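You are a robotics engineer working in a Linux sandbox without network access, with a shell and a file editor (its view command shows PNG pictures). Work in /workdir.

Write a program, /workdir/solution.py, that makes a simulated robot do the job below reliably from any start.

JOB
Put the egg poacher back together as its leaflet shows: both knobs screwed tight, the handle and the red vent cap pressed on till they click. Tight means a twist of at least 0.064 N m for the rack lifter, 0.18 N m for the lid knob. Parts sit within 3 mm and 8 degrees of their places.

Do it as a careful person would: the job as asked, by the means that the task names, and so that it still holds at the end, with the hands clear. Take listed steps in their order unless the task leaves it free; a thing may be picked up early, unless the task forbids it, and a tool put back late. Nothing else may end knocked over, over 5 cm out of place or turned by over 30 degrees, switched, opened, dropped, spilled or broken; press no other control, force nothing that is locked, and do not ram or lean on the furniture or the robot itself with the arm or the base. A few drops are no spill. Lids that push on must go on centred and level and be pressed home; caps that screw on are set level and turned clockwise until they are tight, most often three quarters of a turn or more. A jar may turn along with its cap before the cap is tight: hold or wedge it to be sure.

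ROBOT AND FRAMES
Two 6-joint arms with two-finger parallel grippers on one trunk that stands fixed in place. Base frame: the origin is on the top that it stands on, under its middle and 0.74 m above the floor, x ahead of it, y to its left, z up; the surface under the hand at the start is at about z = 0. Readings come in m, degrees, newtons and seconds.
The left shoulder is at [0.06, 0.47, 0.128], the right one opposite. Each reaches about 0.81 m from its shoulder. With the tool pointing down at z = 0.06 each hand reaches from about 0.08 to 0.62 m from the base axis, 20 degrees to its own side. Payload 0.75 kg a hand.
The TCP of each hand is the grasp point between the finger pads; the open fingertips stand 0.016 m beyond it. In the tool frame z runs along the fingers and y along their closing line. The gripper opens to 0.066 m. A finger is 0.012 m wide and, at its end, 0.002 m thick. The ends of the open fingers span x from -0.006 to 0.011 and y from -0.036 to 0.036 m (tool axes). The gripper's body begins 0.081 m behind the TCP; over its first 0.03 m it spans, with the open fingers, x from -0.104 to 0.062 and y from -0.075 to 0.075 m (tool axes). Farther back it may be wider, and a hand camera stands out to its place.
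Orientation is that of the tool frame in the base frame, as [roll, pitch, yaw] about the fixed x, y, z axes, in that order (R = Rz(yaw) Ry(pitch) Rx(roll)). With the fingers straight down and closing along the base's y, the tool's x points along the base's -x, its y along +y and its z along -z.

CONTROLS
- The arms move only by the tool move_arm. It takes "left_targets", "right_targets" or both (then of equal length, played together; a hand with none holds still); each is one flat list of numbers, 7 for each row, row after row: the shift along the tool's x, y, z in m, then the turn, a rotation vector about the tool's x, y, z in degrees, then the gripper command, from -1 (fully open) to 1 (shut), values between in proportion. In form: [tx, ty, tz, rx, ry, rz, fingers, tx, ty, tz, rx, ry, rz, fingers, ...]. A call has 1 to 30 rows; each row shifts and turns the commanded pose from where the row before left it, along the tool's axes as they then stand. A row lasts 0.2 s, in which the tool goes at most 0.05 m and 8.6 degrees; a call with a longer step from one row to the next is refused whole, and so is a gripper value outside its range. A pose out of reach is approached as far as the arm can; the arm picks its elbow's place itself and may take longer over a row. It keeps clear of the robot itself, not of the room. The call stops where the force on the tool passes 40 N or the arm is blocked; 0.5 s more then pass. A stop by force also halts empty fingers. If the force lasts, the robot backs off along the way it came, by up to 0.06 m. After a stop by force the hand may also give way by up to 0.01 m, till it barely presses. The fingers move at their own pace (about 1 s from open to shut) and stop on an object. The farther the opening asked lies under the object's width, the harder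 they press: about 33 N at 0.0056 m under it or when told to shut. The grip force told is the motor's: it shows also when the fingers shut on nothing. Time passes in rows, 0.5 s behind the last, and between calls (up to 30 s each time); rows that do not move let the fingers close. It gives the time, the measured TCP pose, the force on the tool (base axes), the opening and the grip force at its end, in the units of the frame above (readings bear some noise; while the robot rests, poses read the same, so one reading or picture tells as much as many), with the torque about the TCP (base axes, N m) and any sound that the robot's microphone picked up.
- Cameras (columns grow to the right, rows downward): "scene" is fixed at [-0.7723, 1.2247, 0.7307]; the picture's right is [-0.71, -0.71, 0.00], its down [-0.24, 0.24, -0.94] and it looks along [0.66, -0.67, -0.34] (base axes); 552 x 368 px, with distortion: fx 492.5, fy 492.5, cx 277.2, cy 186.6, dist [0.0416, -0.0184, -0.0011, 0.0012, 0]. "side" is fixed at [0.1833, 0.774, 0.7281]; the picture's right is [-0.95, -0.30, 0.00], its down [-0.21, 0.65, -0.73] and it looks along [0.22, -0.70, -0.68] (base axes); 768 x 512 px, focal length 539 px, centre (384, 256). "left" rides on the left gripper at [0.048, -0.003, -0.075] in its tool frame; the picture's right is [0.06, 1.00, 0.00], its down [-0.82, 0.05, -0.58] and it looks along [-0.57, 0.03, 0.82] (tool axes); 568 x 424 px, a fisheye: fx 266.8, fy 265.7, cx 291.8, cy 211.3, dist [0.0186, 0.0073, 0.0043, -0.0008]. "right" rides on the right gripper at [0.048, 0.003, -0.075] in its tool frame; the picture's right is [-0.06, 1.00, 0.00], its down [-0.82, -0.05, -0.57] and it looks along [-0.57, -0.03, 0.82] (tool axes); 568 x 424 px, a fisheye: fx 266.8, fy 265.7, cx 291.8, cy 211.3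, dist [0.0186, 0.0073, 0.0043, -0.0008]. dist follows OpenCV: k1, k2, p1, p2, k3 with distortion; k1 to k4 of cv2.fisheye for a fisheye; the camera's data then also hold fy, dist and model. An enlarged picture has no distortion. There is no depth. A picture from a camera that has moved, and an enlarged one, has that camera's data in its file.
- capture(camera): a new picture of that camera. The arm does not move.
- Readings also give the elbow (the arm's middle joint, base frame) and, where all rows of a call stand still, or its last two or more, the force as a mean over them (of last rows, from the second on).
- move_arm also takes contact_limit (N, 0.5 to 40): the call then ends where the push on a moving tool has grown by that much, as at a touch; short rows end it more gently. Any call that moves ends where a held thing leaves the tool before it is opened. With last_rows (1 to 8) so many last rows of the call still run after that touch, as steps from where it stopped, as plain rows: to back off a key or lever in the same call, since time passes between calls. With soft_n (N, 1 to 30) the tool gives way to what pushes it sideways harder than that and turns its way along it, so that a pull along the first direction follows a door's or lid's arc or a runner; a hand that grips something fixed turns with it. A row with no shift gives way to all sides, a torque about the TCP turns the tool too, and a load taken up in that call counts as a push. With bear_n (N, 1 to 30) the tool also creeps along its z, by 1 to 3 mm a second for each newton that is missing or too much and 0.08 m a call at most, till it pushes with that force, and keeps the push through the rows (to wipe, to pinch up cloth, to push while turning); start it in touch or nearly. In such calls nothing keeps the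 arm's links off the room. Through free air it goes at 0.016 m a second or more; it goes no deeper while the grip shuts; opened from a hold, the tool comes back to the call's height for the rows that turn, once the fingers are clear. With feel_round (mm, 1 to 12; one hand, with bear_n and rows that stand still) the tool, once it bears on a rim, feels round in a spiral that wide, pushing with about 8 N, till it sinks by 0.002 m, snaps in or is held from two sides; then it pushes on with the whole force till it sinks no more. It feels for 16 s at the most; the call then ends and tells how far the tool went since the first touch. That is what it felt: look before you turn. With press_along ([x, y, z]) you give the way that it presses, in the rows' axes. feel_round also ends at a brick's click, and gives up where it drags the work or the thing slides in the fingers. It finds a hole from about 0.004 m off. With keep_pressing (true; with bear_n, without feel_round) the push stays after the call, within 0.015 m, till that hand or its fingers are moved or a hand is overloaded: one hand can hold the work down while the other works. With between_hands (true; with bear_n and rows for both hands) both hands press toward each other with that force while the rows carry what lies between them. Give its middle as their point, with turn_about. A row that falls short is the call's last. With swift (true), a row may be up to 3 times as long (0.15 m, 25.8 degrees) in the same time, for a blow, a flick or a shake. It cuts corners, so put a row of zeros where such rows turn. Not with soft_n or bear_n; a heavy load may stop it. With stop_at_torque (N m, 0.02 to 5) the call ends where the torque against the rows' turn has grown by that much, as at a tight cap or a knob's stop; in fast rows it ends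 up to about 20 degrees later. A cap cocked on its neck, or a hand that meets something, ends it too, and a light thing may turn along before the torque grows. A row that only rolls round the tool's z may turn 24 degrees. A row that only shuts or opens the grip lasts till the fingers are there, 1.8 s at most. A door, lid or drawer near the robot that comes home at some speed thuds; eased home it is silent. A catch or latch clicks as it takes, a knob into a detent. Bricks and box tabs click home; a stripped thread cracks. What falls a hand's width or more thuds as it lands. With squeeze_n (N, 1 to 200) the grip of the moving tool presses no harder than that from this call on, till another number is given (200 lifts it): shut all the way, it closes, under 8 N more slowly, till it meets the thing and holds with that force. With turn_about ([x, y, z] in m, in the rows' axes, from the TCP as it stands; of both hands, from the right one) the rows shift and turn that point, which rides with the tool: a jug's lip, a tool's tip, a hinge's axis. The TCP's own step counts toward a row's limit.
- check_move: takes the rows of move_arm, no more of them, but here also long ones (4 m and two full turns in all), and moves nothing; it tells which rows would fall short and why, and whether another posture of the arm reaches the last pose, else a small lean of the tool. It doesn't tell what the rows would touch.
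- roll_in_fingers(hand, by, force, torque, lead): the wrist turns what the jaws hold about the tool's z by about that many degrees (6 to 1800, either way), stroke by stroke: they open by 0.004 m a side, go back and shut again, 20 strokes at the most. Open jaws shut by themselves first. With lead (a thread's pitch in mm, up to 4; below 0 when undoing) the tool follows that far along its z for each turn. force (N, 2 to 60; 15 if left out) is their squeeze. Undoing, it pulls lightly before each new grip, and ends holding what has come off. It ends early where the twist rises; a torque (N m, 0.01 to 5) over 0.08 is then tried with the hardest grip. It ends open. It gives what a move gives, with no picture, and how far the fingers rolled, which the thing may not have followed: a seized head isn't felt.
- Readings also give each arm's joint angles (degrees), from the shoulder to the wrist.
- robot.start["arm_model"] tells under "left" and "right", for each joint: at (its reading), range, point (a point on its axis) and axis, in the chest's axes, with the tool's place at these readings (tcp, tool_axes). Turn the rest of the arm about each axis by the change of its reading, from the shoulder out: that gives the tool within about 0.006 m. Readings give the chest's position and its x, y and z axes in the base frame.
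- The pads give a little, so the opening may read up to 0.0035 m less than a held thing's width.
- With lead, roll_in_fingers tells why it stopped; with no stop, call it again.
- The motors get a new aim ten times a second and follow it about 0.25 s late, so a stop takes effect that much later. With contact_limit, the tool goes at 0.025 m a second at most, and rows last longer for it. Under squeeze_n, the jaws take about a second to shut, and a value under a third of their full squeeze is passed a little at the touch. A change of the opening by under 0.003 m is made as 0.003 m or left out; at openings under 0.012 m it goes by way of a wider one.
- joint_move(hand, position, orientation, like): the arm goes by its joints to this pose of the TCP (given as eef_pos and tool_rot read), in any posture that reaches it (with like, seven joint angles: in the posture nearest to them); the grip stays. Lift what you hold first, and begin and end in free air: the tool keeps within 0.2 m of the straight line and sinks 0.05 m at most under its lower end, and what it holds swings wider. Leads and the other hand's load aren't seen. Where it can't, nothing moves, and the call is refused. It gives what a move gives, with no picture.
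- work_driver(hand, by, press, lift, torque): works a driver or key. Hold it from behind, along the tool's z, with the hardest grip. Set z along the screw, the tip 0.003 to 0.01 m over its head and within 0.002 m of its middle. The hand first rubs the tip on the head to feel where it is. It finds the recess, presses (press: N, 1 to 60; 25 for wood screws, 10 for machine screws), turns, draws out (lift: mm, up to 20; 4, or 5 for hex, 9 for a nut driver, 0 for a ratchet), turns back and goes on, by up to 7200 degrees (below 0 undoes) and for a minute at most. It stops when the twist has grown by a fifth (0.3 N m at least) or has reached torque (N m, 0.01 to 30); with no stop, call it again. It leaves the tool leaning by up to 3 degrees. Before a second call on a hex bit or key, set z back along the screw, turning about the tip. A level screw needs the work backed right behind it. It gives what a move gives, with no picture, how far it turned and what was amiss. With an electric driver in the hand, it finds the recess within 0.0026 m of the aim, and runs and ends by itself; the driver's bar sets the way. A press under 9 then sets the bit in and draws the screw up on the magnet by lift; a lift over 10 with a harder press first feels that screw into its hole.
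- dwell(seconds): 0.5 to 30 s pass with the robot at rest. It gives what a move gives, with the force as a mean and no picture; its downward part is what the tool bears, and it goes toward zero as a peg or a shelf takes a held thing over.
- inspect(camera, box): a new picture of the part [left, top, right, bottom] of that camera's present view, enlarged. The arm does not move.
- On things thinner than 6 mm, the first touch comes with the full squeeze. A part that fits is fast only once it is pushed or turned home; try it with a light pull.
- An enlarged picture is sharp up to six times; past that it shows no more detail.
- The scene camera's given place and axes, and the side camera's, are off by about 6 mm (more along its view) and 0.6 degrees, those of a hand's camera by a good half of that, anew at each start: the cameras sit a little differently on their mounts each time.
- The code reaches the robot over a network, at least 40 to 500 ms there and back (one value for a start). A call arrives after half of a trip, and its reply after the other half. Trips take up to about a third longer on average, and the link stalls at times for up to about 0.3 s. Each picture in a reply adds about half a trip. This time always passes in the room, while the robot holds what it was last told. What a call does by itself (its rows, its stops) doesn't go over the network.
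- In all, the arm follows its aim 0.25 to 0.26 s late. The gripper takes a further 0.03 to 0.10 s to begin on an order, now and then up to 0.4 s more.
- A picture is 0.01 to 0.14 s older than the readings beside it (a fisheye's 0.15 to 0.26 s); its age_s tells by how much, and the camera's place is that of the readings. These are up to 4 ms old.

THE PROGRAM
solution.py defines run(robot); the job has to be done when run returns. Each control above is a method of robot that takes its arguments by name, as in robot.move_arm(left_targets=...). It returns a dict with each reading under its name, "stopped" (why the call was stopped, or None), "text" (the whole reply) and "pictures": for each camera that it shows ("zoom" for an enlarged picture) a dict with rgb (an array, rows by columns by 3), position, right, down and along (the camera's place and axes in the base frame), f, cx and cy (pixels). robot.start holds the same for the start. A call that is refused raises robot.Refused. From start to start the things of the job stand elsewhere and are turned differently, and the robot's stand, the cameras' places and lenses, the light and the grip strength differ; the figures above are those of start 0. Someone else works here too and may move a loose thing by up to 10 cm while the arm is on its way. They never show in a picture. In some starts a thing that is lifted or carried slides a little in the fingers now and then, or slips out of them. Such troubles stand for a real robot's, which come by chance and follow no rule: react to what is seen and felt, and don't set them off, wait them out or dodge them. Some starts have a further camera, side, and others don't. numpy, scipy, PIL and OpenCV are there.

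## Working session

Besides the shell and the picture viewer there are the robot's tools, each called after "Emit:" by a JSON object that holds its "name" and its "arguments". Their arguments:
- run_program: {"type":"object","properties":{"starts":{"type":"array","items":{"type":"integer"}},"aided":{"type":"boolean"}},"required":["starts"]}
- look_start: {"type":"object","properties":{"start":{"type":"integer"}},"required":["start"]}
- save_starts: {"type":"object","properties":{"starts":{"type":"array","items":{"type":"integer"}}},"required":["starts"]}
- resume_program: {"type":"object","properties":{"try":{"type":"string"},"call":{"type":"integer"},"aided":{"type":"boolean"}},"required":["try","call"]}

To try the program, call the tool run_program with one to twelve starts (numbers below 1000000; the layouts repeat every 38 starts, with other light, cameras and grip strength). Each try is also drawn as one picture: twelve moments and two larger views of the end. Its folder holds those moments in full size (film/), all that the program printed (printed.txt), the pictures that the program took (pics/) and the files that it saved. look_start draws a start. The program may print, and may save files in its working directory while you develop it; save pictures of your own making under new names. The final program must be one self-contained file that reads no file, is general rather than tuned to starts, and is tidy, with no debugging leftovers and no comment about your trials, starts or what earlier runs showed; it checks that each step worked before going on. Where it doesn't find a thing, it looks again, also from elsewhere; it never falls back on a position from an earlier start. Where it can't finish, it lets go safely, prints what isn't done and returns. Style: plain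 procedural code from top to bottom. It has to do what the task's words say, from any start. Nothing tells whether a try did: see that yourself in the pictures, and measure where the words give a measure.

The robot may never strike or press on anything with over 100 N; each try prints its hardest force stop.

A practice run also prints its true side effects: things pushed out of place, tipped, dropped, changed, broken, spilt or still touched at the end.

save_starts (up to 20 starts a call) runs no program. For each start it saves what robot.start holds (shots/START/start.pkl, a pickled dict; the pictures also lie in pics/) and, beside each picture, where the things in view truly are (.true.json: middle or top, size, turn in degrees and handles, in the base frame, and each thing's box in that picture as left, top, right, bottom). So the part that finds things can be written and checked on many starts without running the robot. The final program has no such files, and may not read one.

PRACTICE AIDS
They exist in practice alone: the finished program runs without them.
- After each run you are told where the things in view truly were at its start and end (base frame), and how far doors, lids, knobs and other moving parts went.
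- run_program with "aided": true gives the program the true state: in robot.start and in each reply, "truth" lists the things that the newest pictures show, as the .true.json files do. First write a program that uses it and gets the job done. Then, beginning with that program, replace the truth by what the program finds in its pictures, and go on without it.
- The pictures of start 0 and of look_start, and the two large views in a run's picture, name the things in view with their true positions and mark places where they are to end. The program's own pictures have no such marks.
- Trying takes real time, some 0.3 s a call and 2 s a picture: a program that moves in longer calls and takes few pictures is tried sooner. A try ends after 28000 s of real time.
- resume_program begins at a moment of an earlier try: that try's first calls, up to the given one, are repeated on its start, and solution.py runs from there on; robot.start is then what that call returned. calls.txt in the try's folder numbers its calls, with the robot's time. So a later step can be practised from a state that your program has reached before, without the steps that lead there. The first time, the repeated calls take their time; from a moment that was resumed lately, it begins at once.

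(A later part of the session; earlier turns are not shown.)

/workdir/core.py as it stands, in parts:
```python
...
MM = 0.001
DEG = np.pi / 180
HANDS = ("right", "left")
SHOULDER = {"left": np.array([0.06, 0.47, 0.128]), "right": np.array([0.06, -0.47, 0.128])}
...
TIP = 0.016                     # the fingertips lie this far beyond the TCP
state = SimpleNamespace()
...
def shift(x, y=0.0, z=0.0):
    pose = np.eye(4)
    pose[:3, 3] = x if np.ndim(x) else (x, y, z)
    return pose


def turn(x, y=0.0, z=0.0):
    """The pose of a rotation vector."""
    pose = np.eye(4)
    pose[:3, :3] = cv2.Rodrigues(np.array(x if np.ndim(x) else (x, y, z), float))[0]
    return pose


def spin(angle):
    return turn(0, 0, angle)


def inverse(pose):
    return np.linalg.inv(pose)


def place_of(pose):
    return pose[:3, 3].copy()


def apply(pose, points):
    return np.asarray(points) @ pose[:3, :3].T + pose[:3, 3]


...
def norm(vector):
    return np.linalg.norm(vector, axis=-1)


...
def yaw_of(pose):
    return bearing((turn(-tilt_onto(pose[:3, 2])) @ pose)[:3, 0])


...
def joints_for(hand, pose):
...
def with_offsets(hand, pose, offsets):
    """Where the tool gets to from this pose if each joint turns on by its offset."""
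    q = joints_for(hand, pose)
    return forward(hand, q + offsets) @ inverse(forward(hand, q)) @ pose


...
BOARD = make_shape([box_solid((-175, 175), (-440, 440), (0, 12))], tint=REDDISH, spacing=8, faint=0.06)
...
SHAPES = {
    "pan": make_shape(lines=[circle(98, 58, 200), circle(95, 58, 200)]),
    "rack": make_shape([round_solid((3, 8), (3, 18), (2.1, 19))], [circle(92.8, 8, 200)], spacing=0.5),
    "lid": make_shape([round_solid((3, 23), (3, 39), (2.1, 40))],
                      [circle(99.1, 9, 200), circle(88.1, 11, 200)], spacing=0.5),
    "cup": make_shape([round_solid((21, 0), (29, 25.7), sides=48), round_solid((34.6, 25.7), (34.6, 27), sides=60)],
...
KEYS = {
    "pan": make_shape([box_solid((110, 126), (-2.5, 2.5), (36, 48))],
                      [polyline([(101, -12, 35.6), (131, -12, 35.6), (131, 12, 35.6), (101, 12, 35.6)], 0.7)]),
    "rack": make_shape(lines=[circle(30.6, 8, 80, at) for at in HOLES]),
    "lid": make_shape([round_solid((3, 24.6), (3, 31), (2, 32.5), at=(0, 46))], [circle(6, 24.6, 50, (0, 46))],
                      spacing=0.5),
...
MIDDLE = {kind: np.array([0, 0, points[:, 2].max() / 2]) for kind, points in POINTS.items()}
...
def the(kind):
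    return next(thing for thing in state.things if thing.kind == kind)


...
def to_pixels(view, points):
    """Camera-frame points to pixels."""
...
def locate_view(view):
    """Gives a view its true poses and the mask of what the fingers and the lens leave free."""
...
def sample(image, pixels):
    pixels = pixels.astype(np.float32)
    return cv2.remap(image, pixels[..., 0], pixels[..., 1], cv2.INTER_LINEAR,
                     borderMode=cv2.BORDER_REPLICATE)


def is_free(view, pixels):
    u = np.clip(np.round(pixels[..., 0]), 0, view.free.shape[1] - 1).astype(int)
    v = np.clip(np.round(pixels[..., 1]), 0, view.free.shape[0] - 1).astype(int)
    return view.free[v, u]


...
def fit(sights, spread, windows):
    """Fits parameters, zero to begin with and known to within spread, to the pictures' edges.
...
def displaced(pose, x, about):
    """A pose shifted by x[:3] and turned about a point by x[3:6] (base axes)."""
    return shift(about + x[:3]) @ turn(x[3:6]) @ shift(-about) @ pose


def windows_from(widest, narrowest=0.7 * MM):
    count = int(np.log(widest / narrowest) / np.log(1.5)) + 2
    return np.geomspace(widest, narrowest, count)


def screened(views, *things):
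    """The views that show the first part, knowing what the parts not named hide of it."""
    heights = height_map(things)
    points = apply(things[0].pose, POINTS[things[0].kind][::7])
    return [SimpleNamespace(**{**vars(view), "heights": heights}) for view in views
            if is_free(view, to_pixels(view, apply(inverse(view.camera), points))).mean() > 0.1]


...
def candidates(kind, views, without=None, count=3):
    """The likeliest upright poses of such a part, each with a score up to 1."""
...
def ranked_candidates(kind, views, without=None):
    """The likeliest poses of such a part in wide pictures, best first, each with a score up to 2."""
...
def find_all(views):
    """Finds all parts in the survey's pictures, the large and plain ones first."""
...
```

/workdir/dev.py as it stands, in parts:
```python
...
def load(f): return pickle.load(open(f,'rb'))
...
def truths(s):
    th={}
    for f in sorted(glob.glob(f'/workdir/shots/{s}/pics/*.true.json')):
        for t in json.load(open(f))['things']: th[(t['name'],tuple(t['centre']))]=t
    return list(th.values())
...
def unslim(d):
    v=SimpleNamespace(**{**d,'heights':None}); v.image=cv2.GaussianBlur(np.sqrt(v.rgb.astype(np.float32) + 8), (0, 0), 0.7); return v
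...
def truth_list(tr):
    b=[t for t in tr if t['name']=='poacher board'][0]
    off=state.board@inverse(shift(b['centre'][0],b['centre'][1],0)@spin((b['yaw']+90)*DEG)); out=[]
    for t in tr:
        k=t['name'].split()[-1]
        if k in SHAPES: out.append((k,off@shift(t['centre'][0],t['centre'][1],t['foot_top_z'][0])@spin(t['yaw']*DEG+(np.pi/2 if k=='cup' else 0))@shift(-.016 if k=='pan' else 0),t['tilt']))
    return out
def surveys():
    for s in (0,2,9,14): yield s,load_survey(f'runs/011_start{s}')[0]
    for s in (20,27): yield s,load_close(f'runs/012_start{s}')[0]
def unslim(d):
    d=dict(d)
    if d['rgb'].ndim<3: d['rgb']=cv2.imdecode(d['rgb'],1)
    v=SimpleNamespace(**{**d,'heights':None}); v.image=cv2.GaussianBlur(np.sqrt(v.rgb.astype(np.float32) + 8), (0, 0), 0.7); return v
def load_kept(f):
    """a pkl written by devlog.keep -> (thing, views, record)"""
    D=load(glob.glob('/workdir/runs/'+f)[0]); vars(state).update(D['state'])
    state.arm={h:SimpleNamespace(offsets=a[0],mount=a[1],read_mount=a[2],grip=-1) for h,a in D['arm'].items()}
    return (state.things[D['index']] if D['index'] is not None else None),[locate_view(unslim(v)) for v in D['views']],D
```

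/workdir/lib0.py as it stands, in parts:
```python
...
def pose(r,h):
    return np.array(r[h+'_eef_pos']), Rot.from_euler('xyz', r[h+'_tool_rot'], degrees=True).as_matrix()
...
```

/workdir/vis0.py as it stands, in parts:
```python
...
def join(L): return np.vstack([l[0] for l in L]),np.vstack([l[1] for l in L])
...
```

```bash
cd /workdir; cat > tmp/c3.py <<'EOF'
from dev import *
run=sys.argv[1]
_,V,D=load_kept(run+'/000_survey.pkl')
arms0={h:(state.arm[h].offsets.copy(),state.arm[h].mount.copy()) for h in HANDS}
th,_,D2=load_kept(run+'/002_exam_pan.pkl')
things=[t for t in state.things if t.kind in('pan','rack','lid','cup')]
for t in things: t.pose=shift(t.pose[0,3],t.pose[1,3],0.012 if t.pose[2,3]>.006 else 0)@spin(yaw_of(t.pose))
X=[locate_view(unslim(v)) for f in ('002_exam_pan','004_exam_rack','005_fit_rack') for v in load(f'runs/{run}/{f}.pkl')['views']]
def layers(v):
    out=[(v,BOARD,-1)]
    for k,t in enumerate(things):
        for s in screened([v],t):
            out.append((s,SHAPES[t.kind],k))
            if t.kind=='rack': out.append((s,KEYS['rack'],k))
    return out
ALL=V+X
LL=[layers(v) for v in ALL]
reads=[v.read_camera@inverse(state.arm[v.hand].read_mount) for v in ALL]
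NA=17
def unpack(x):
    cams=[]
    for v,read in zip(ALL,reads):
        p=x[:NA] if v.hand=='right' else x[NA:2*NA]
        off,mount=arms0[v.hand]; tip=shift(apply(inverse(mount),[0.004,0,TIP]))
        T=with_offsets(v.hand,read,off+p[:6])
        cams.append(displaced(T,np.r_[p[11:14],p[9:11],0],SHOULDER[v.hand])@shift(p[14:17])@mount@tip@turn(p[6:9])@inverse(tip))
    y=x[2*NA:].reshape(-1,3)
    return cams,[shift(a,b)@t@spin(c) for (a,b,c),t in zip(y,[t.pose for t in things]+[state.board])]
for name,tilt,sh_,ms in (('joints',0,0,0),('+tilt',1,0,0),('+shift',0,1,0),('+both',1,1,0),('+mount',1,1,1)):
  for n in (len(V),len(ALL)):
    def sights(x):
        cams,poses=unpack(x)
        return [(s,shape,inverse(c)@poses[k]) for c,L in zip(cams[:n],LL) for s,shape,k in L]
    arm=[*DEG*np.array([1,.7,.7,3,3,3,.4,.4,.4]),*[DEG*tilt+1e-7]*2,*[5*MM*sh_+1e-7]*3,*[2*MM*ms+1e-7]*3]
    t=time.time(); x,sh=fit(sights,arm*2+[5*MM,5*MM,2*DEG]*(len(things)+1),MM*np.array([8,5,3,2,1.5,1,1]))
    cams,poses=unpack(x); res=[]
    for c,L,v in zip(cams,LL,ALL):
        about=place_of(c); y,s2=fit(lambda y:[(s,shape,inverse(displaced(c,y,about))@poses[k]) for s,shape,k in L],[5*MM]*3+[1.5*DEG]*3,windows_from(5*MM,1*MM))
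        p=apply(c,[0,0,0.25]); res.append(np.r_[(apply(displaced(np.eye(4),y,about),p)-p)/MM,y[3:]/DEG])
    res=np.array(res)
    print(name,n,f'{sh:.3f} {time.time()-t:.0f}s rms wide',np.sqrt((res[:len(V)]**2).mean(0)),'zoom',np.sqrt((res[len(V):]**2).mean(0)))
    for h,p in zip(HANDS,(x[:NA],x[NA:2*NA])): print('      ',h,(arms0[h][0]+p[:6])/DEG,p[6:9]/DEG,'tilt',p[9:11]/DEG,'shift',p[11:14]/MM,'mount',p[14:17]/MM)
    print('       board',place_of(poses[-1])/MM,yaw_of(poses[-1])/DEG,'pan',place_of(poses[0])/MM)
EOF
./py tmp/c3.py 024_start0 > tmp/o0.txt & ./py tmp/c3.py 024_start27 > tmp/o27.txt; wait; cat tmp/o0.txt; cat tmp/o27.txt
```

```text
joints 14 0.606 11s rms wide [1.03 0.6  1.32 0.17 0.46 0.38] zoom [1.62 2.37 2.47 0.12 0.85 0.47]
       right [ 0.13  0.44 -0.89 -0.6  -0.   -0.65] [ 0.14 -0.07 -0.23] tilt [ 0. -0.] shift [-0.  0.  0.] mount [ 0.  0. -0.]
       left [-0.19  0.6  -1.25  0.81  1.61 -1.86] [ 0.08  0.08 -0.17] tilt [0. 0.] shift [-0. -0.  0.] mount [-0.  0. -0.]
       board [349.06 -14.31   0.  ] 0.7466404242882461 pan [404.95 -15.63  12.  ]
joints 19 0.580 8s rms wide [0.95 0.56 0.9  0.13 0.27 0.38] zoom [1.3  1.19 1.2  0.26 0.4  0.43]
       right [ 0.51 -0.14  0.13 -1.06 -0.6  -0.31] [ 0.04 -0.11  0.06] tilt [ 0. -0.] shift [-0.  0.  0.] mount [ 0. -0. -0.]
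       left [-0.3   0.72 -1.43  0.81  1.68 -1.81] [ 0.09  0.1  -0.2 ] tilt [0. 0.] shift [-0. -0.  0.] mount [-0.  0. -0.]
       board [348.66 -14.85   0.  ] 0.6652456592650625 pan [404.05 -16.74  12.  ]
+tilt 14 0.636 6s rms wide [0.68 0.62 1.01 0.13 0.24 0.43] zoom [1.51 2.31 1.71 0.17 0.64 0.48]
       right [ 0.62  1.32 -0.28 -0.99 -0.75 -0.43] [ 0.06 -0.06  0.15] tilt [ 0.76 -0.91] shift [-0.  0.  0.] mount [ 0. -0. -0.]
       left [ 0.17  0.01 -1.11  0.62  1.63 -1.58] [ 0.02  0.12 -0.24] tilt [0.4  0.38] shift [-0. -0. -0.] mount [-0.  0.  0.]
       board [349.44 -13.04   0.  ] 0.935927902551128 pan [404.84 -13.79  12.  ]
+tilt 19 0.591 6s rms wide [0.76 0.58 1.12 0.16 0.24 0.36] zoom [1.04 1.18 0.78 0.21 0.32 0.5 ]
       right [ 0.59  0.74  0.31 -1.01 -0.91 -0.3 ] [ 0.06 -0.08  0.14] tilt [ 0.71 -0.62] shift [-0.  0.  0.] mount [-0. -0. -0.]
       left [ 0.02  0.21 -1.46  0.63  1.81 -1.54] [ 0.05  0.12 -0.23] tilt [0.39 0.41] shift [-0. -0.  0.] mount [-0.  0. -0.]
       board [348.3  -13.86   0.  ] 0.7730588209216748 pan [403.89 -15.47  12.  ]
+shift 14 0.616 5s rms wide [0.8  0.51 1.12 0.19 0.43 0.36] zoom [1.61 2.69 1.46 0.13 0.78 0.47]
       right [-0.13  0.26 -1.52 -0.65  0.82 -0.68] [ 0.08 -0.06 -0.24] tilt [-0. -0.] shift [-6.24  0.76 -5.39] mount [ 0.  0. -0.]
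       left [-0.23  0.52 -1.16  0.81  1.63 -1.8 ] [ 0.05  0.1  -0.18] tilt [0. 0.] shift [-3.66 -2.49 -0.38] mount [-0.  0. -0.]
       board [344.07 -16.73   0.  ] 0.5977239794179151 pan [400.16 -17.92  12.  ]
+shift 19 0.587 7s rms wide [1.19 0.62 1.21 0.14 0.35 0.37] zoom [1.37 1.56 1.97 0.29 0.34 0.44]
       right [ 0.39 -0.03  0.63 -1.07 -1.12 -0.35] [-0.08 -0.12  0.12] tilt [ 0. -0.] shift [-5.52 -0.16  2.74] mount [ 0. -0.  0.]
       left [-0.34  0.44 -1.34  0.79  1.84 -1.78] [ 0.03  0.12 -0.2 ] tilt [0. 0.] shift [-2.94 -1.74 -2.08] mount [-0.  0. -0.]
       board [344.22 -17.13   0.  ] 0.5448857492946259 pan [399.22 -17.76  12.  ]
+both 14 0.639 7s rms wide [0.52 0.44 0.93 0.19 0.21 0.33] zoom [1.57 3.13 1.39 0.17 0.58 0.42]
       right [ 0.    0.5  -1.69 -0.8   1.03 -0.78] [ 0.11 -0.05  0.1 ] tilt [ 0.21 -0.7 ] shift [-6.66  1.18 -8.89] mount [ 0. -0. -0.]
       left [ 0.02 -0.02 -1.63  0.6   2.14 -1.51] [ 0.02  0.08 -0.2 ] tilt [0.47 0.36] shift [-3.26 -3.17 -2.78] mount [-0.  0.  0.]
       board [344.27 -16.96   0.  ] 0.6560749367762616 pan [399.99 -17.63  12.  ]
+both 19 0.604 8s rms wide [0.59 0.54 0.87 0.18 0.23 0.32] zoom [1.06 1.03 0.81 0.07 0.31 0.46]
       right [ 0.17  0.42  0.34 -0.84 -0.79 -0.43] [ 0.13 -0.02 -0.  ] tilt [ 0.33 -0.71] shift [-6.07  0.47  0.15] mount [ 0. -0. -0.]
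       left [-0.03  0.07 -1.82  0.61  2.27 -1.49] [ 0.03  0.09 -0.19] tilt [0.44 0.38] shift [-3.15 -2.69 -3.08] mount [-0.  0.  0.]
       board [344.08 -16.64   0.  ] 0.5620623110066421 pan [399.78 -17.72  12.  ]
+mount 14 0.642 5s rms wide [0.5  0.39 1.04 0.08 0.12 0.32] zoom [1.49 2.75 1.17 0.16 0.6  0.47]
       right [ 0.04  0.29 -1.35 -0.84  0.78 -0.63] [-0.14  0.08  0.04] tilt [ 0.07 -0.62] shift [-6.54  1.31 -9.96] mount [ 0.94 -0.36 -2.08]
       left [-0.02  0.18 -1.9   0.65  2.31 -1.72] [ 0.07 -0.13 -0.07] tilt [0.36 0.28] shift [-3.62 -2.83 -2.39] mount [-0.17  0.6   1.28]
       board [344.34 -16.81   0.  ] 0.6401564237990494 pan [399.94 -17.77  12.  ]
+mount 19 0.606 5s rms wide [0.69 0.6  0.99 0.12 0.22 0.31] zoom [0.87 1.14 1.66 0.18 0.21 0.46]
       right [ 0.19  0.07  0.49 -0.86 -0.81 -0.36] [-0.13 -0.08 -0.07] tilt [ 0.06 -0.48] shift [-5.54  1.02 -3.44] mount [ 0.79  0.41 -3.69]
       left [-0.08  0.2  -2.06  0.66  2.45 -1.71] [ 0.07 -0.13 -0.08] tilt [0.34 0.29] shift [-3.41 -2.51 -2.83] mount [-0.14  0.67  1.57]
       board [344.12 -16.91   0.  ] 0.5522109819969672 pan [399.62 -17.79  12.  ]
joints 14 0.695 10s rms wide [0.46 0.42 0.75 0.13 0.25 0.11] zoom [0.72 0.96 1.72 0.19 0.15 0.24]
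       right [ 0.37 -0.13 -0.17 -0.53  1.39  1.22] [ 0.02  0.09 -0.14] tilt [0. 0.] shift [-0.  0.  0.] mount [-0.  0. -0.]
       left [-0.57  0.37 -0.49  1.71  2.45  0.71] [ 0.05 -0.09  0.02] tilt [ 0. -0.] shift [-0. -0.  0.] mount [-0. -0. -0.]
       board [343.89  16.04   0.  ] 0.2438917479313578 pan [398.46  16.61  12.  ]
joints 19 0.660 7s rms wide [0.54 0.56 0.82 0.15 0.26 0.11] zoom [0.49 0.41 1.2  0.2  0.25 0.18]
       right [ 0.49 -0.52  0.51 -0.61  0.92  1.44] [ 0.    0.11 -0.2 ] tilt [-0.  0.] shift [-0.  0. -0.] mount [-0.  0. -0.]
       left [-0.63  0.43 -0.57  1.73  2.52  0.65] [ 0.05 -0.1   0.04] tilt [ 0. -0.] shift [-0. -0.  0.] mount [-0. -0. -0.]
       board [343.75  16.56   0.  ] 0.2241925687870707 pan [398.13  16.48  12.  ]
+tilt 14 0.723 5s rms wide [0.4  0.41 0.46 0.15 0.11 0.1 ] zoom [0.93 1.31 1.81 0.21 0.25 0.09]
       right [ 0.39  0.   -0.44 -0.56  1.57  1.39] [ 0.05  0.18 -0.3 ] tilt [0.24 0.33] shift [-0.  0.  0.] mount [-0.  0. -0.]
       left [-0.45 -0.13 -0.42  1.57  2.49  0.79] [ 0.03 -0.12  0.08] tilt [0.46 0.08] shift [-0. -0.  0.] mount [-0. -0. -0.]
       board [343.26  17.25   0.  ] 0.19388459504020114 pan [398.42  17.05  12.  ]
+tilt 19 0.677 7s rms wide [0.73 0.79 0.63 0.17 0.31 0.12] zoom [0.62 0.44 1.34 0.23 0.16 0.17]
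       right [ 0.52 -0.65  0.51 -0.62  0.95  1.54] [-0.01  0.15 -0.26] tilt [-0.02  0.16] shift [-0.  0.  0.] mount [-0.  0. -0.]
       left [-0.53 -0.08 -0.48  1.59  2.52  0.76] [ 0.03 -0.12  0.06] tilt [0.44 0.08] shift [-0. -0.  0.] mount [-0. -0. -0.]
       board [343.21  16.88   0.  ] 0.19658578499720336 pan [397.94  16.57  12.  ]
+shift 14 0.717 5s rms wide [0.44 0.37 0.75 0.14 0.23 0.09] zoom [0.61 0.35 1.55 0.09 0.11 0.16]
       right [ 0.23 -0.15  0.62 -0.51  0.66  1.2 ] [ 0.01  0.12 -0.17] tilt [0. 0.] shift [-1.6   0.31  3.98] mount [-0.  0. -0.]
       left [-0.53  0.51  0.57  1.68  1.36  0.75] [ 0.05 -0.06 -0.02] tilt [ 0. -0.] shift [-1.1  -0.37  6.73] mount [-0. -0.  0.]
       board [342.79  15.87   0.  ] 0.23100179274536312 pan [397.78  15.96  12.  ]
+shift 19 0.678 6s rms wide [0.5  0.46 0.82 0.13 0.27 0.09] zoom [0.56 0.3  1.22 0.2  0.23 0.2 ]
       right [ 0.4  -0.57  0.55 -0.59  0.96  1.35] [ 0.    0.08 -0.16] tilt [-0.  0.] shift [-0.94  0.24 -0.15] mount [-0.  0. -0.]
       left [-0.6   0.54  0.62  1.68  1.3   0.72] [ 0.05 -0.07 -0.01] tilt [ 0. -0.] shift [-0.82 -0.2   7.26] mount [-0. -0.  0.]
       board [342.74  16.27   0.  ] 0.19712995355357732 pan [397.57  15.62  12.  ]
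+both 14 0.740 7s rms wide [0.33 0.34 0.51 0.14 0.12 0.1 ] zoom [0.58 0.33 1.79 0.12 0.26 0.05]
       right [ 0.23 -0.02  0.51 -0.56  0.7   1.27] [ 0.02  0.15 -0.21] tilt [0.15 0.3 ] shift [-1.55 -0.1   5.  ] mount [-0.  0. -0.]
       left [-0.42 -0.16  1.03  1.52  1.07  0.81] [ 0.03 -0.12  0.06] tilt [0.59 0.16] shift [-0.57 -1.08  8.85] mount [-0. -0.  0.]
       board [342.49  16.53   0.  ] 0.15689073494650735 pan [398.07  15.59  12.  ]
+both 19 0.699 8s rms wide [0.45 0.43 0.61 0.14 0.14 0.1 ] zoom [0.24 0.23 0.61 0.18 0.11 0.06]
       right [ 0.38 -0.7   0.56 -0.59  0.89  1.42] [ 0.01  0.1  -0.19] tilt [-0.15  0.35] shift [-0.87  0.2   1.42] mount [ 0.  0. -0.]
       left [-0.48 -0.15  1.01  1.52  1.07  0.8 ] [ 0.03 -0.12  0.06] tilt [0.62 0.16] shift [-0.38 -0.94  8.92] mount [-0. -0.  0.]
       board [342.51  16.5    0.  ] 0.14370626787305094 pan [397.82  15.32  12.  ]
+mount 14 0.747 5s rms wide [0.33 0.28 0.45 0.12 0.15 0.1 ] zoom [0.74 0.59 1.99 0.11 0.3  0.08]
       right [ 0.2   0.14  0.4  -0.53  0.68  0.99] [ 0.1  -0.14 -0.11] tilt [0.29 0.35] shift [-1.64 -1.06  5.6 ] mount [-0.34  0.88  0.35]
       left [-0.43  0.17  1.01  1.52  0.99  0.89] [ 0.25 -0.02 -0.01] tilt [ 0.27 -0.02] shift [-0.97 -0.06  7.34] mount [-0.9  -0.12 -1.33]
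       board [342.45  16.38   0.  ] 0.17826655670268396 pan [398.04  15.76  12.  ]
+mount 19 0.705 5s rms wide [0.72 0.6  0.6  0.15 0.29 0.11] zoom [0.22 0.21 0.7  0.15 0.15 0.06]
       right [ 0.37 -0.79  0.53 -0.57  0.93  1.22] [-0.   -0.07 -0.05] tilt [-0.23  0.37] shift [-0.74  0.03  0.2 ] mount [ 0.02  0.31 -0.99]
       left [-0.49  0.2   1.02  1.52  0.95  0.89] [ 0.25 -0.02 -0.01] tilt [ 0.31 -0.02] shift [-0.78 -0.07  8.04] mount [-0.91 -0.11 -1.14]
       board [342.53  16.29   0.  ] 0.15798722015975034 pan [397.83  15.29  12.  ]
```

```bash
cd /workdir; cat > tmp/c4.py <<'EOF'
exec(open('tmp/c3.py').read().split('NA=17')[0])
NA=17; N=len(ALL)
def unpack(x):
    cams=[]
    for k,(v,read) in enumerate(zip(ALL,reads)):
        p=x[:NA] if v.hand=='right' else x[NA:2*NA]
        off,mount=arms0[v.hand]; tip=shift(apply(inverse(mount),[0.004,0,TIP]))
        T=with_offsets(v.hand,read,off+p[:6]+x[2*NA+6*k:2*NA+6*k+6])
        cams.append(displaced(T,np.r_[p[11:14],p[9:11],0],SHOULDER[v.hand])@shift(p[14:17])@mount@tip@turn(p[6:9])@inverse(tip))
    y=x[2*NA+6*N:].reshape(-1,3)
    return cams,[shift(a,b)@t@spin(c) for (a,b,c),t in zip(y,[t.pose for t in things]+[state.board])]
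def sights(x):
    cams,poses=unpack(x)
    return [(s,shape,inverse(c)@poses[k]) for c,L in zip(cams,LL) for s,shape,k in L]
for tilt in (0,0.5):
    arm=[*DEG*np.array([1,.7,.7,3,3,3,.4,.4,.4]),*[DEG*tilt+1e-7]*2,*[8*MM*tilt+1e-7]*3,*[0.5*MM+1e-7]*3]
    t=time.time(); x,sh=fit(sights,arm*2+list(DEG*np.array([.15,.15,.15,.4,.4,.4]))*N+[5*MM,5*MM,2*DEG]*(len(things)+1),MM*np.array([8,5,3,2,1.5,1,1]))
    print(f'{sh:.3f} {time.time()-t:.0f}s')
    for h,p in zip(HANDS,(x[:NA],x[NA:2*NA])): print('      ',h,(arms0[h][0]+p[:6])/DEG,p[6:9]/DEG,'tilt',p[9:11]/DEG,'shift',p[11:14]/MM,'mount',p[14:17]/MM)
    for k,(v,read) in enumerate(zip(ALL,reads)):
        print(v.hand[0],np.round(joints_for(v.hand,read)/DEG),(x[2*NA+6*k:2*NA+6*k+6]/DEG).round(2))
EOF
./py tmp/c4.py 024_start0 > tmp/o0.txt & ./py tmp/c4.py 024_start27 > tmp/o27.txt; wait; cat tmp/o0.txt; tail -22 tmp/o27.txt
```

```text
0.804 16s
       right [ 0.62 -0.16  0.49 -1.06 -1.   -0.58] [-0.28 -0.04 -0.03] tilt [-0. -0.] shift [-0.  0.  0.] mount [ 0.19 -0.19 -0.81]
       left [-0.14  0.46 -1.1   0.65  1.69 -1.95] [ 0.13 -0.13 -0.09] tilt [ 0. -0.] shift [-0. -0.  0.] mount [-0.1   0.22 -0.26]
r [59. 33. 49. -0. 98. 59.] [ 0.16 -0.11 -0.36 -0.02  0.41  0.16]
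r [ 59.  33.  50.   0.  97. -31.] [ 0.09  0.15 -0.17 -0.06  0.16  0.39]
r [  56.   16.   69.    0.   96. -124.] [ 0.04  0.14 -0.1  -0.09 -0.11  0.36]
r [73. 13. 75. -0. 93. 27.] [ 0.1   0.16 -0.18 -0.01  0.13 -0.26]
r [ 55.   6.  81.   1.  93. 145.] [ 0.15 -0.06  0.04 -0.01 -0.19 -0.42]
r [33. 17. 69.  0. 94. 34.] [-0.02 -0.13  0.05  0.2   0.05  0.03]
r [ 13.   5.  86.   0.  90. -78.] [-0.12 -0.06 -0.08  0.24 -0.    0.17]
l [-59.  33.  50.   1.  97. -59.] [ 0.25 -0.08 -0.   -0.01  0.1   0.5 ]
l [-59.  34.  49.   0.  97.  30.] [-0.07  0.13 -0.1   0.06 -0.09 -0.61]
l [-56.  16.  69.   0.  96. 124.] [-0.01  0.16 -0.09 -0.11 -0.01 -0.2 ]
l [-73.  12.  75.   0.  93. -27.] [-0.01 -0.03 -0.   -0.12 -0.06  0.21]
l [ -55.    6.   81.   -0.   93. -145.] [-0.06  0.06 -0.11 -0.12  0.1   0.42]
l [-33.  17.  68.  -1.  95. -33.] [-0.04 -0.01  0.1   0.09  0.01 -0.08]
l [-13.   5.  86.  -0.  90.  77.] [-0.05 -0.21  0.16  0.21 -0.04 -0.23]
r [50. 20. 78.  0. 82. -9.] [-0.27 -0.24  0.3  -0.1   0.   -0.31]
r [ 69.  51.  30.   0. 100.  84.] [-0.04  0.11  0.13 -0.16  0.02 -0.49]
r [  9.  -6. 113.   1.  73. -96.] [-0.17  0.05  0.01  0.17 -0.24  0.14]
r [ 73.  -3. 111.  -0.  73. 103.] [-0.08  0.08  0.21 -0.21 -0.22 -0.21]
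r [ 40.  -2. 121.   3.  51.  -8.] [ 0.17 -0.09  0.14  0.05 -0.04  0.43]
0.804 13s
       right [ 0.13  0.09  1.12 -0.87 -1.44 -0.78] [-0.21 -0.01 -0.  ] tilt [ 0.21 -0.47] shift [-5.25  0.38  2.72] mount [ 0.33 -0.35 -0.02]
       left [-0.14  0.08 -0.39  0.68  1.13 -1.67] [ 0.06 -0.16 -0.11] tilt [0.17 0.19] shift [-2.15 -2.7   2.88] mount [-0.01  0.33 -0.04]
r [59. 33. 49. -0. 98. 59.] [ 0.13 -0.14 -0.3   0.06  0.43  0.17]
r [ 59.  33.  50.   0.  97. -31.] [ 0.1   0.05 -0.06  0.02  0.15  0.42]
r [  56.   16.   69.    0.   96. -124.] [-0.06  0.09 -0.06  0.05 -0.05  0.29]
r [73. 13. 75. -0. 93. 27.] [ 0.06  0.06 -0.2   0.09  0.15 -0.26]
r [ 55.   6.  81.   1.  93. 145.] [ 0.1  -0.07  0.03 -0.01 -0.07 -0.47]
r [33. 17. 69.  0. 94. 34.] [-0.03 -0.06  0.07  0.08  0.03  0.03]
r [ 13.   5.  86.   0.  90. -78.] [-0.05 -0.02 -0.07  0.02 -0.08  0.23]
l [-59.  33.  50.   1.  97. -59.] [ 0.22 -0.12  0.08 -0.04  0.12  0.46]
l [-59.  34.  49.   0.  97.  30.] [-0.15  0.09 -0.04  0.12 -0.04 -0.67]
l [-56.  16.  69.   0.  96. 124.] [ 0.02  0.09 -0.02 -0.11 -0.04 -0.16]
l [-73.  12.  75.   0.  93. -27.] [-0.09 -0.05  0.02 -0.04  0.04  0.13]
l [ -55.    6.   81.   -0.   93. -145.] [-0.02  0.02 -0.1  -0.12  0.08  0.47]
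l [-33.  17.  68.  -1.  95. -33.] [-0.    0.04  0.01  0.05  0.01 -0.04]
l [-13.   5.  86.  -0.  90.  77.] [ 0.03 -0.07  0.04  0.14 -0.17 -0.17]
r [50. 20. 78.  0. 82. -9.] [-0.25 -0.21  0.3  -0.1  -0.06 -0.32]
r [ 69.  51.  30.   0. 100.  84.] [-0.03  0.06  0.15 -0.    0.13 -0.38]
r [  9.  -6. 113.   1.  73. -96.] [-0.15  0.13 -0.04 -0.07 -0.33  0.23]
r [ 73.  -3. 111.  -0.  73. 103.] [-0.04  0.07  0.15 -0.18 -0.19 -0.35]
r [ 40.  -2. 121.   3.  51.  -8.] [ 0.21  0.07  0.03  0.03 -0.13  0.38]
0.755 12s
       right [ 0.17 -0.07  0.87 -0.46  0.58  0.99] [ 0.13 -0.07 -0.06] tilt [ 0.28 -0.04] shift [-1.03  1.02  3.5 ] mount [-0.02  0.1  -0.22]
       left [-0.29  0.29 -0.01  1.57  2.19  1.13] [ 0.21 -0.03 -0.01] tilt [ 0.07 -0.18] shift [-0.6  -2.36  2.73] mount [-0.14  0.01 -0.04]
r [59. 35. 49. -0. 97. 59.] [-0.1   0.09 -0.15  0.11  0.13 -0.  ]
r [ 59.  33.  50.  -0.  96. -31.] [ 0.01 -0.03 -0.05  0.17  0.07  0.11]
r [  56.   14.   68.   -0.   97. -124.] [ 0.09 -0.03 -0.02 -0.01  0.14  0.15]
r [73. 13. 75. -0. 93. 27.] [ 0.02 -0.1  -0.14  0.13  0.11 -0.04]
r [ 55.   5.  81.   0.  93. 145.] [-0.02 -0.01  0.   -0.08  0.08 -0.13]
r [33. 17. 69.  0. 94. 34.] [-0.06 -0.01  0.   -0.02 -0.01 -0.12]
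r [ 12.   5.  87.   0.  89. -78.] [-0.1  -0.02 -0.12 -0.03  0.23  0.  ]
l [-60.  33.  51.   1.  96. -59.] [ 0.01  0.03  0.03 -0.07 -0.06  0.04]
l [-59.  34.  49.  -0.  97.  30.] [-0.09  0.07 -0.04 -0.05  0.   -0.08]
l [-56.  16.  68.  -0.  97. 124.] [-0.03  0.01 -0.03 -0.06  0.12  0.04]
l [-73.  12.  75.   1.  93. -27.] [ 0.05 -0.    0.03 -0.17  0.01  0.04]
l [ -55.    6.   81.   -1.   93. -145.] [ 0.03 -0.06  0.03  0.02  0.13  0.06]
l [-33.  17.  68.  -1.  94. -34.] [-0.08  0.02 -0.04  0.17 -0.04 -0.3 ]
l [-13.   5.  87.  -0.  89.  78.] [ 0.13 -0.06  0.02  0.16 -0.16  0.21]
r [53. 26. 70. -0. 84. -8.] [ 0.03  0.    0.09 -0.01 -0.06  0.03]
r [70. 47. 37.  0. 95. 69.] [ 0.   -0.06  0.08  0.1   0.04  0.03]
r [ 16.  -4. 112.   1.  72. -89.] [-0.02  0.06  0.06 -0.22 -0.24  0.02]
r [ 77.  -3. 111.  -1.  71.  91.] [ 0.02  0.11  0.11 -0.   -0.14 -0.1 ]
r [ 47.  -3. 125.  -0.  37.   2.] [ 0.11  0.03  0.15 -0.12 -0.36  0.05]
```

```bash
cd /workdir; cat > tmp/c5.py <<'EOF'
from dev import *
# chroma of dark parts versus the mat
def stats(name,V,tl):
    out={}
    for k,pose,_ in tl:
        if k in('handle','knob','guard','lifter'):
            p=apply(pose,MIDDLE[k]*1.9+np.array([[.004,0,0],[-.005,0,0],[0,.005,0]])); vals=[]
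            for v in V:
                uv=to_pixels(v,apply(inverse(v.camera),p))
                if is_free(v,uv).all() and norm(p[0]-place_of(v.camera))<0.5: vals.append(sample(cv2.GaussianBlur(v.rgb,(0,0),.8),uv[None])[0].mean(0))
            vals=np.array(vals)+3; out[k]=vals
    p=apply(state.board,np.array([[.188,y,0] for y in(-.3,-.25,-.2,.2,.3)]+[[-.2,y,0] for y in(-.3,.3)])); vals=[]
    for v in V:
        for q in p:
            uv=to_pixels(v,apply(inverse(v.camera),q[None]))
            if is_free(v,uv).all() and norm(q-place_of(v.camera))<0.42: vals.append(sample(v.rgb,uv[None])[0,0])
    out['mat']=np.array(vals)+3.
    print(name,' | '.join(f"{k} L{np.median(a.max(1)):.0f} g{np.percentile(a[:,1]/np.sqrt(a[:,0]*a[:,2]),[10,50,90]).round(2)}" for k,a in out.items() if len(a)))
for s,V in surveys(): stats(s,V,truth_list(truths(s)))
for r in ('024_start0','024_start27'):
    _,V,D=load_kept(r+'/000_survey.pkl'); stats(r,V,truth_list(truths(int(r[9:]))))
for kind in ('handle',):
    find_all(V); t=the(kind)
    print([(round(s,2),place_of(p)/MM) for s,p in candidates(kind,V,t)]); print([(round(s,2),place_of(p)/MM) for s,p in ranked_candidates(kind,V,t)])
EOF
./py tmp/c5.py
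```

```text
0 guard L51 g[1.01 1.01 1.03] | lifter L48 g[1.02 1.02 1.04] | knob L43 g[1.01 1.01 1.02] | handle L43 g[1.03 1.03 1.03] | mat L101 g[1.14 1.16 1.18]
2 guard L46 g[0.97 1.   1.01] | lifter L48 g[0.98 0.99 1.02] | knob L45 g[0.97 0.98 0.99] | handle L44 g[0.98 0.99 1.  ] | mat L86 g[1.12 1.15 1.18]
9 guard L43 g[1.   1.01 1.02] | lifter L49 g[1.04 1.08 1.09] | knob L42 g[0.99 1.01 1.02] | handle L41 g[1.03 1.03 1.03] | mat L91 g[1.14 1.16 1.19]
14 guard L40 g[0.98 0.99 1.01] | lifter L45 g[0.99 0.99 1.03] | knob L33 g[0.99 0.99 1.  ] | handle L37 g[0.99 0.99 1.03] | mat L62 g[1.12 1.16 1.36]
20 guard L45 g[1.   1.   1.01] | lifter L40 g[1.   1.01 1.02] | knob L40 g[0.99 1.   1.01] | handle L40 g[1.   1.02 1.02] | mat L123 g[1.16 1.17 1.2 ]
27 guard L49 g[1.01 1.03 1.03] | lifter L55 g[1.02 1.03 1.03] | knob L50 g[1.02 1.03 1.03] | handle L53 g[1.03 1.04 1.04] | mat L116 g[1.16 1.17 1.21]
024_start0 guard L51 g[1.   1.01 1.02] | lifter L49 g[1.02 1.03 1.04] | knob L42 g[1.01 1.02 1.02] | handle L41 g[1.02 1.03 1.03] | mat L98 g[1.14 1.16 1.18]
024_start27 guard L50 g[1.01 1.03 1.03] | lifter L54 g[1.01 1.03 1.04] | knob L49 g[1.03 1.03 1.03] | handle L53 g[1.02 1.03 1.04] | mat L116 g[1.16 1.18 1.32]
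[(np.float64(0.62), array([ 414., -234.,   12.])), (np.float64(0.59), array([ 417., -210.,   12.])), (np.float64(0.57), array([ 522., -288.,    0.]))]
[(np.float64(1.19), array([ 523.09, -287.02,   -3.11])), (np.float64(1.17), array([ 412.3 , -229.61,   11.6 ])), (np.float64(1.04), array([ 413.63, -208.95,   12.38]))]
```

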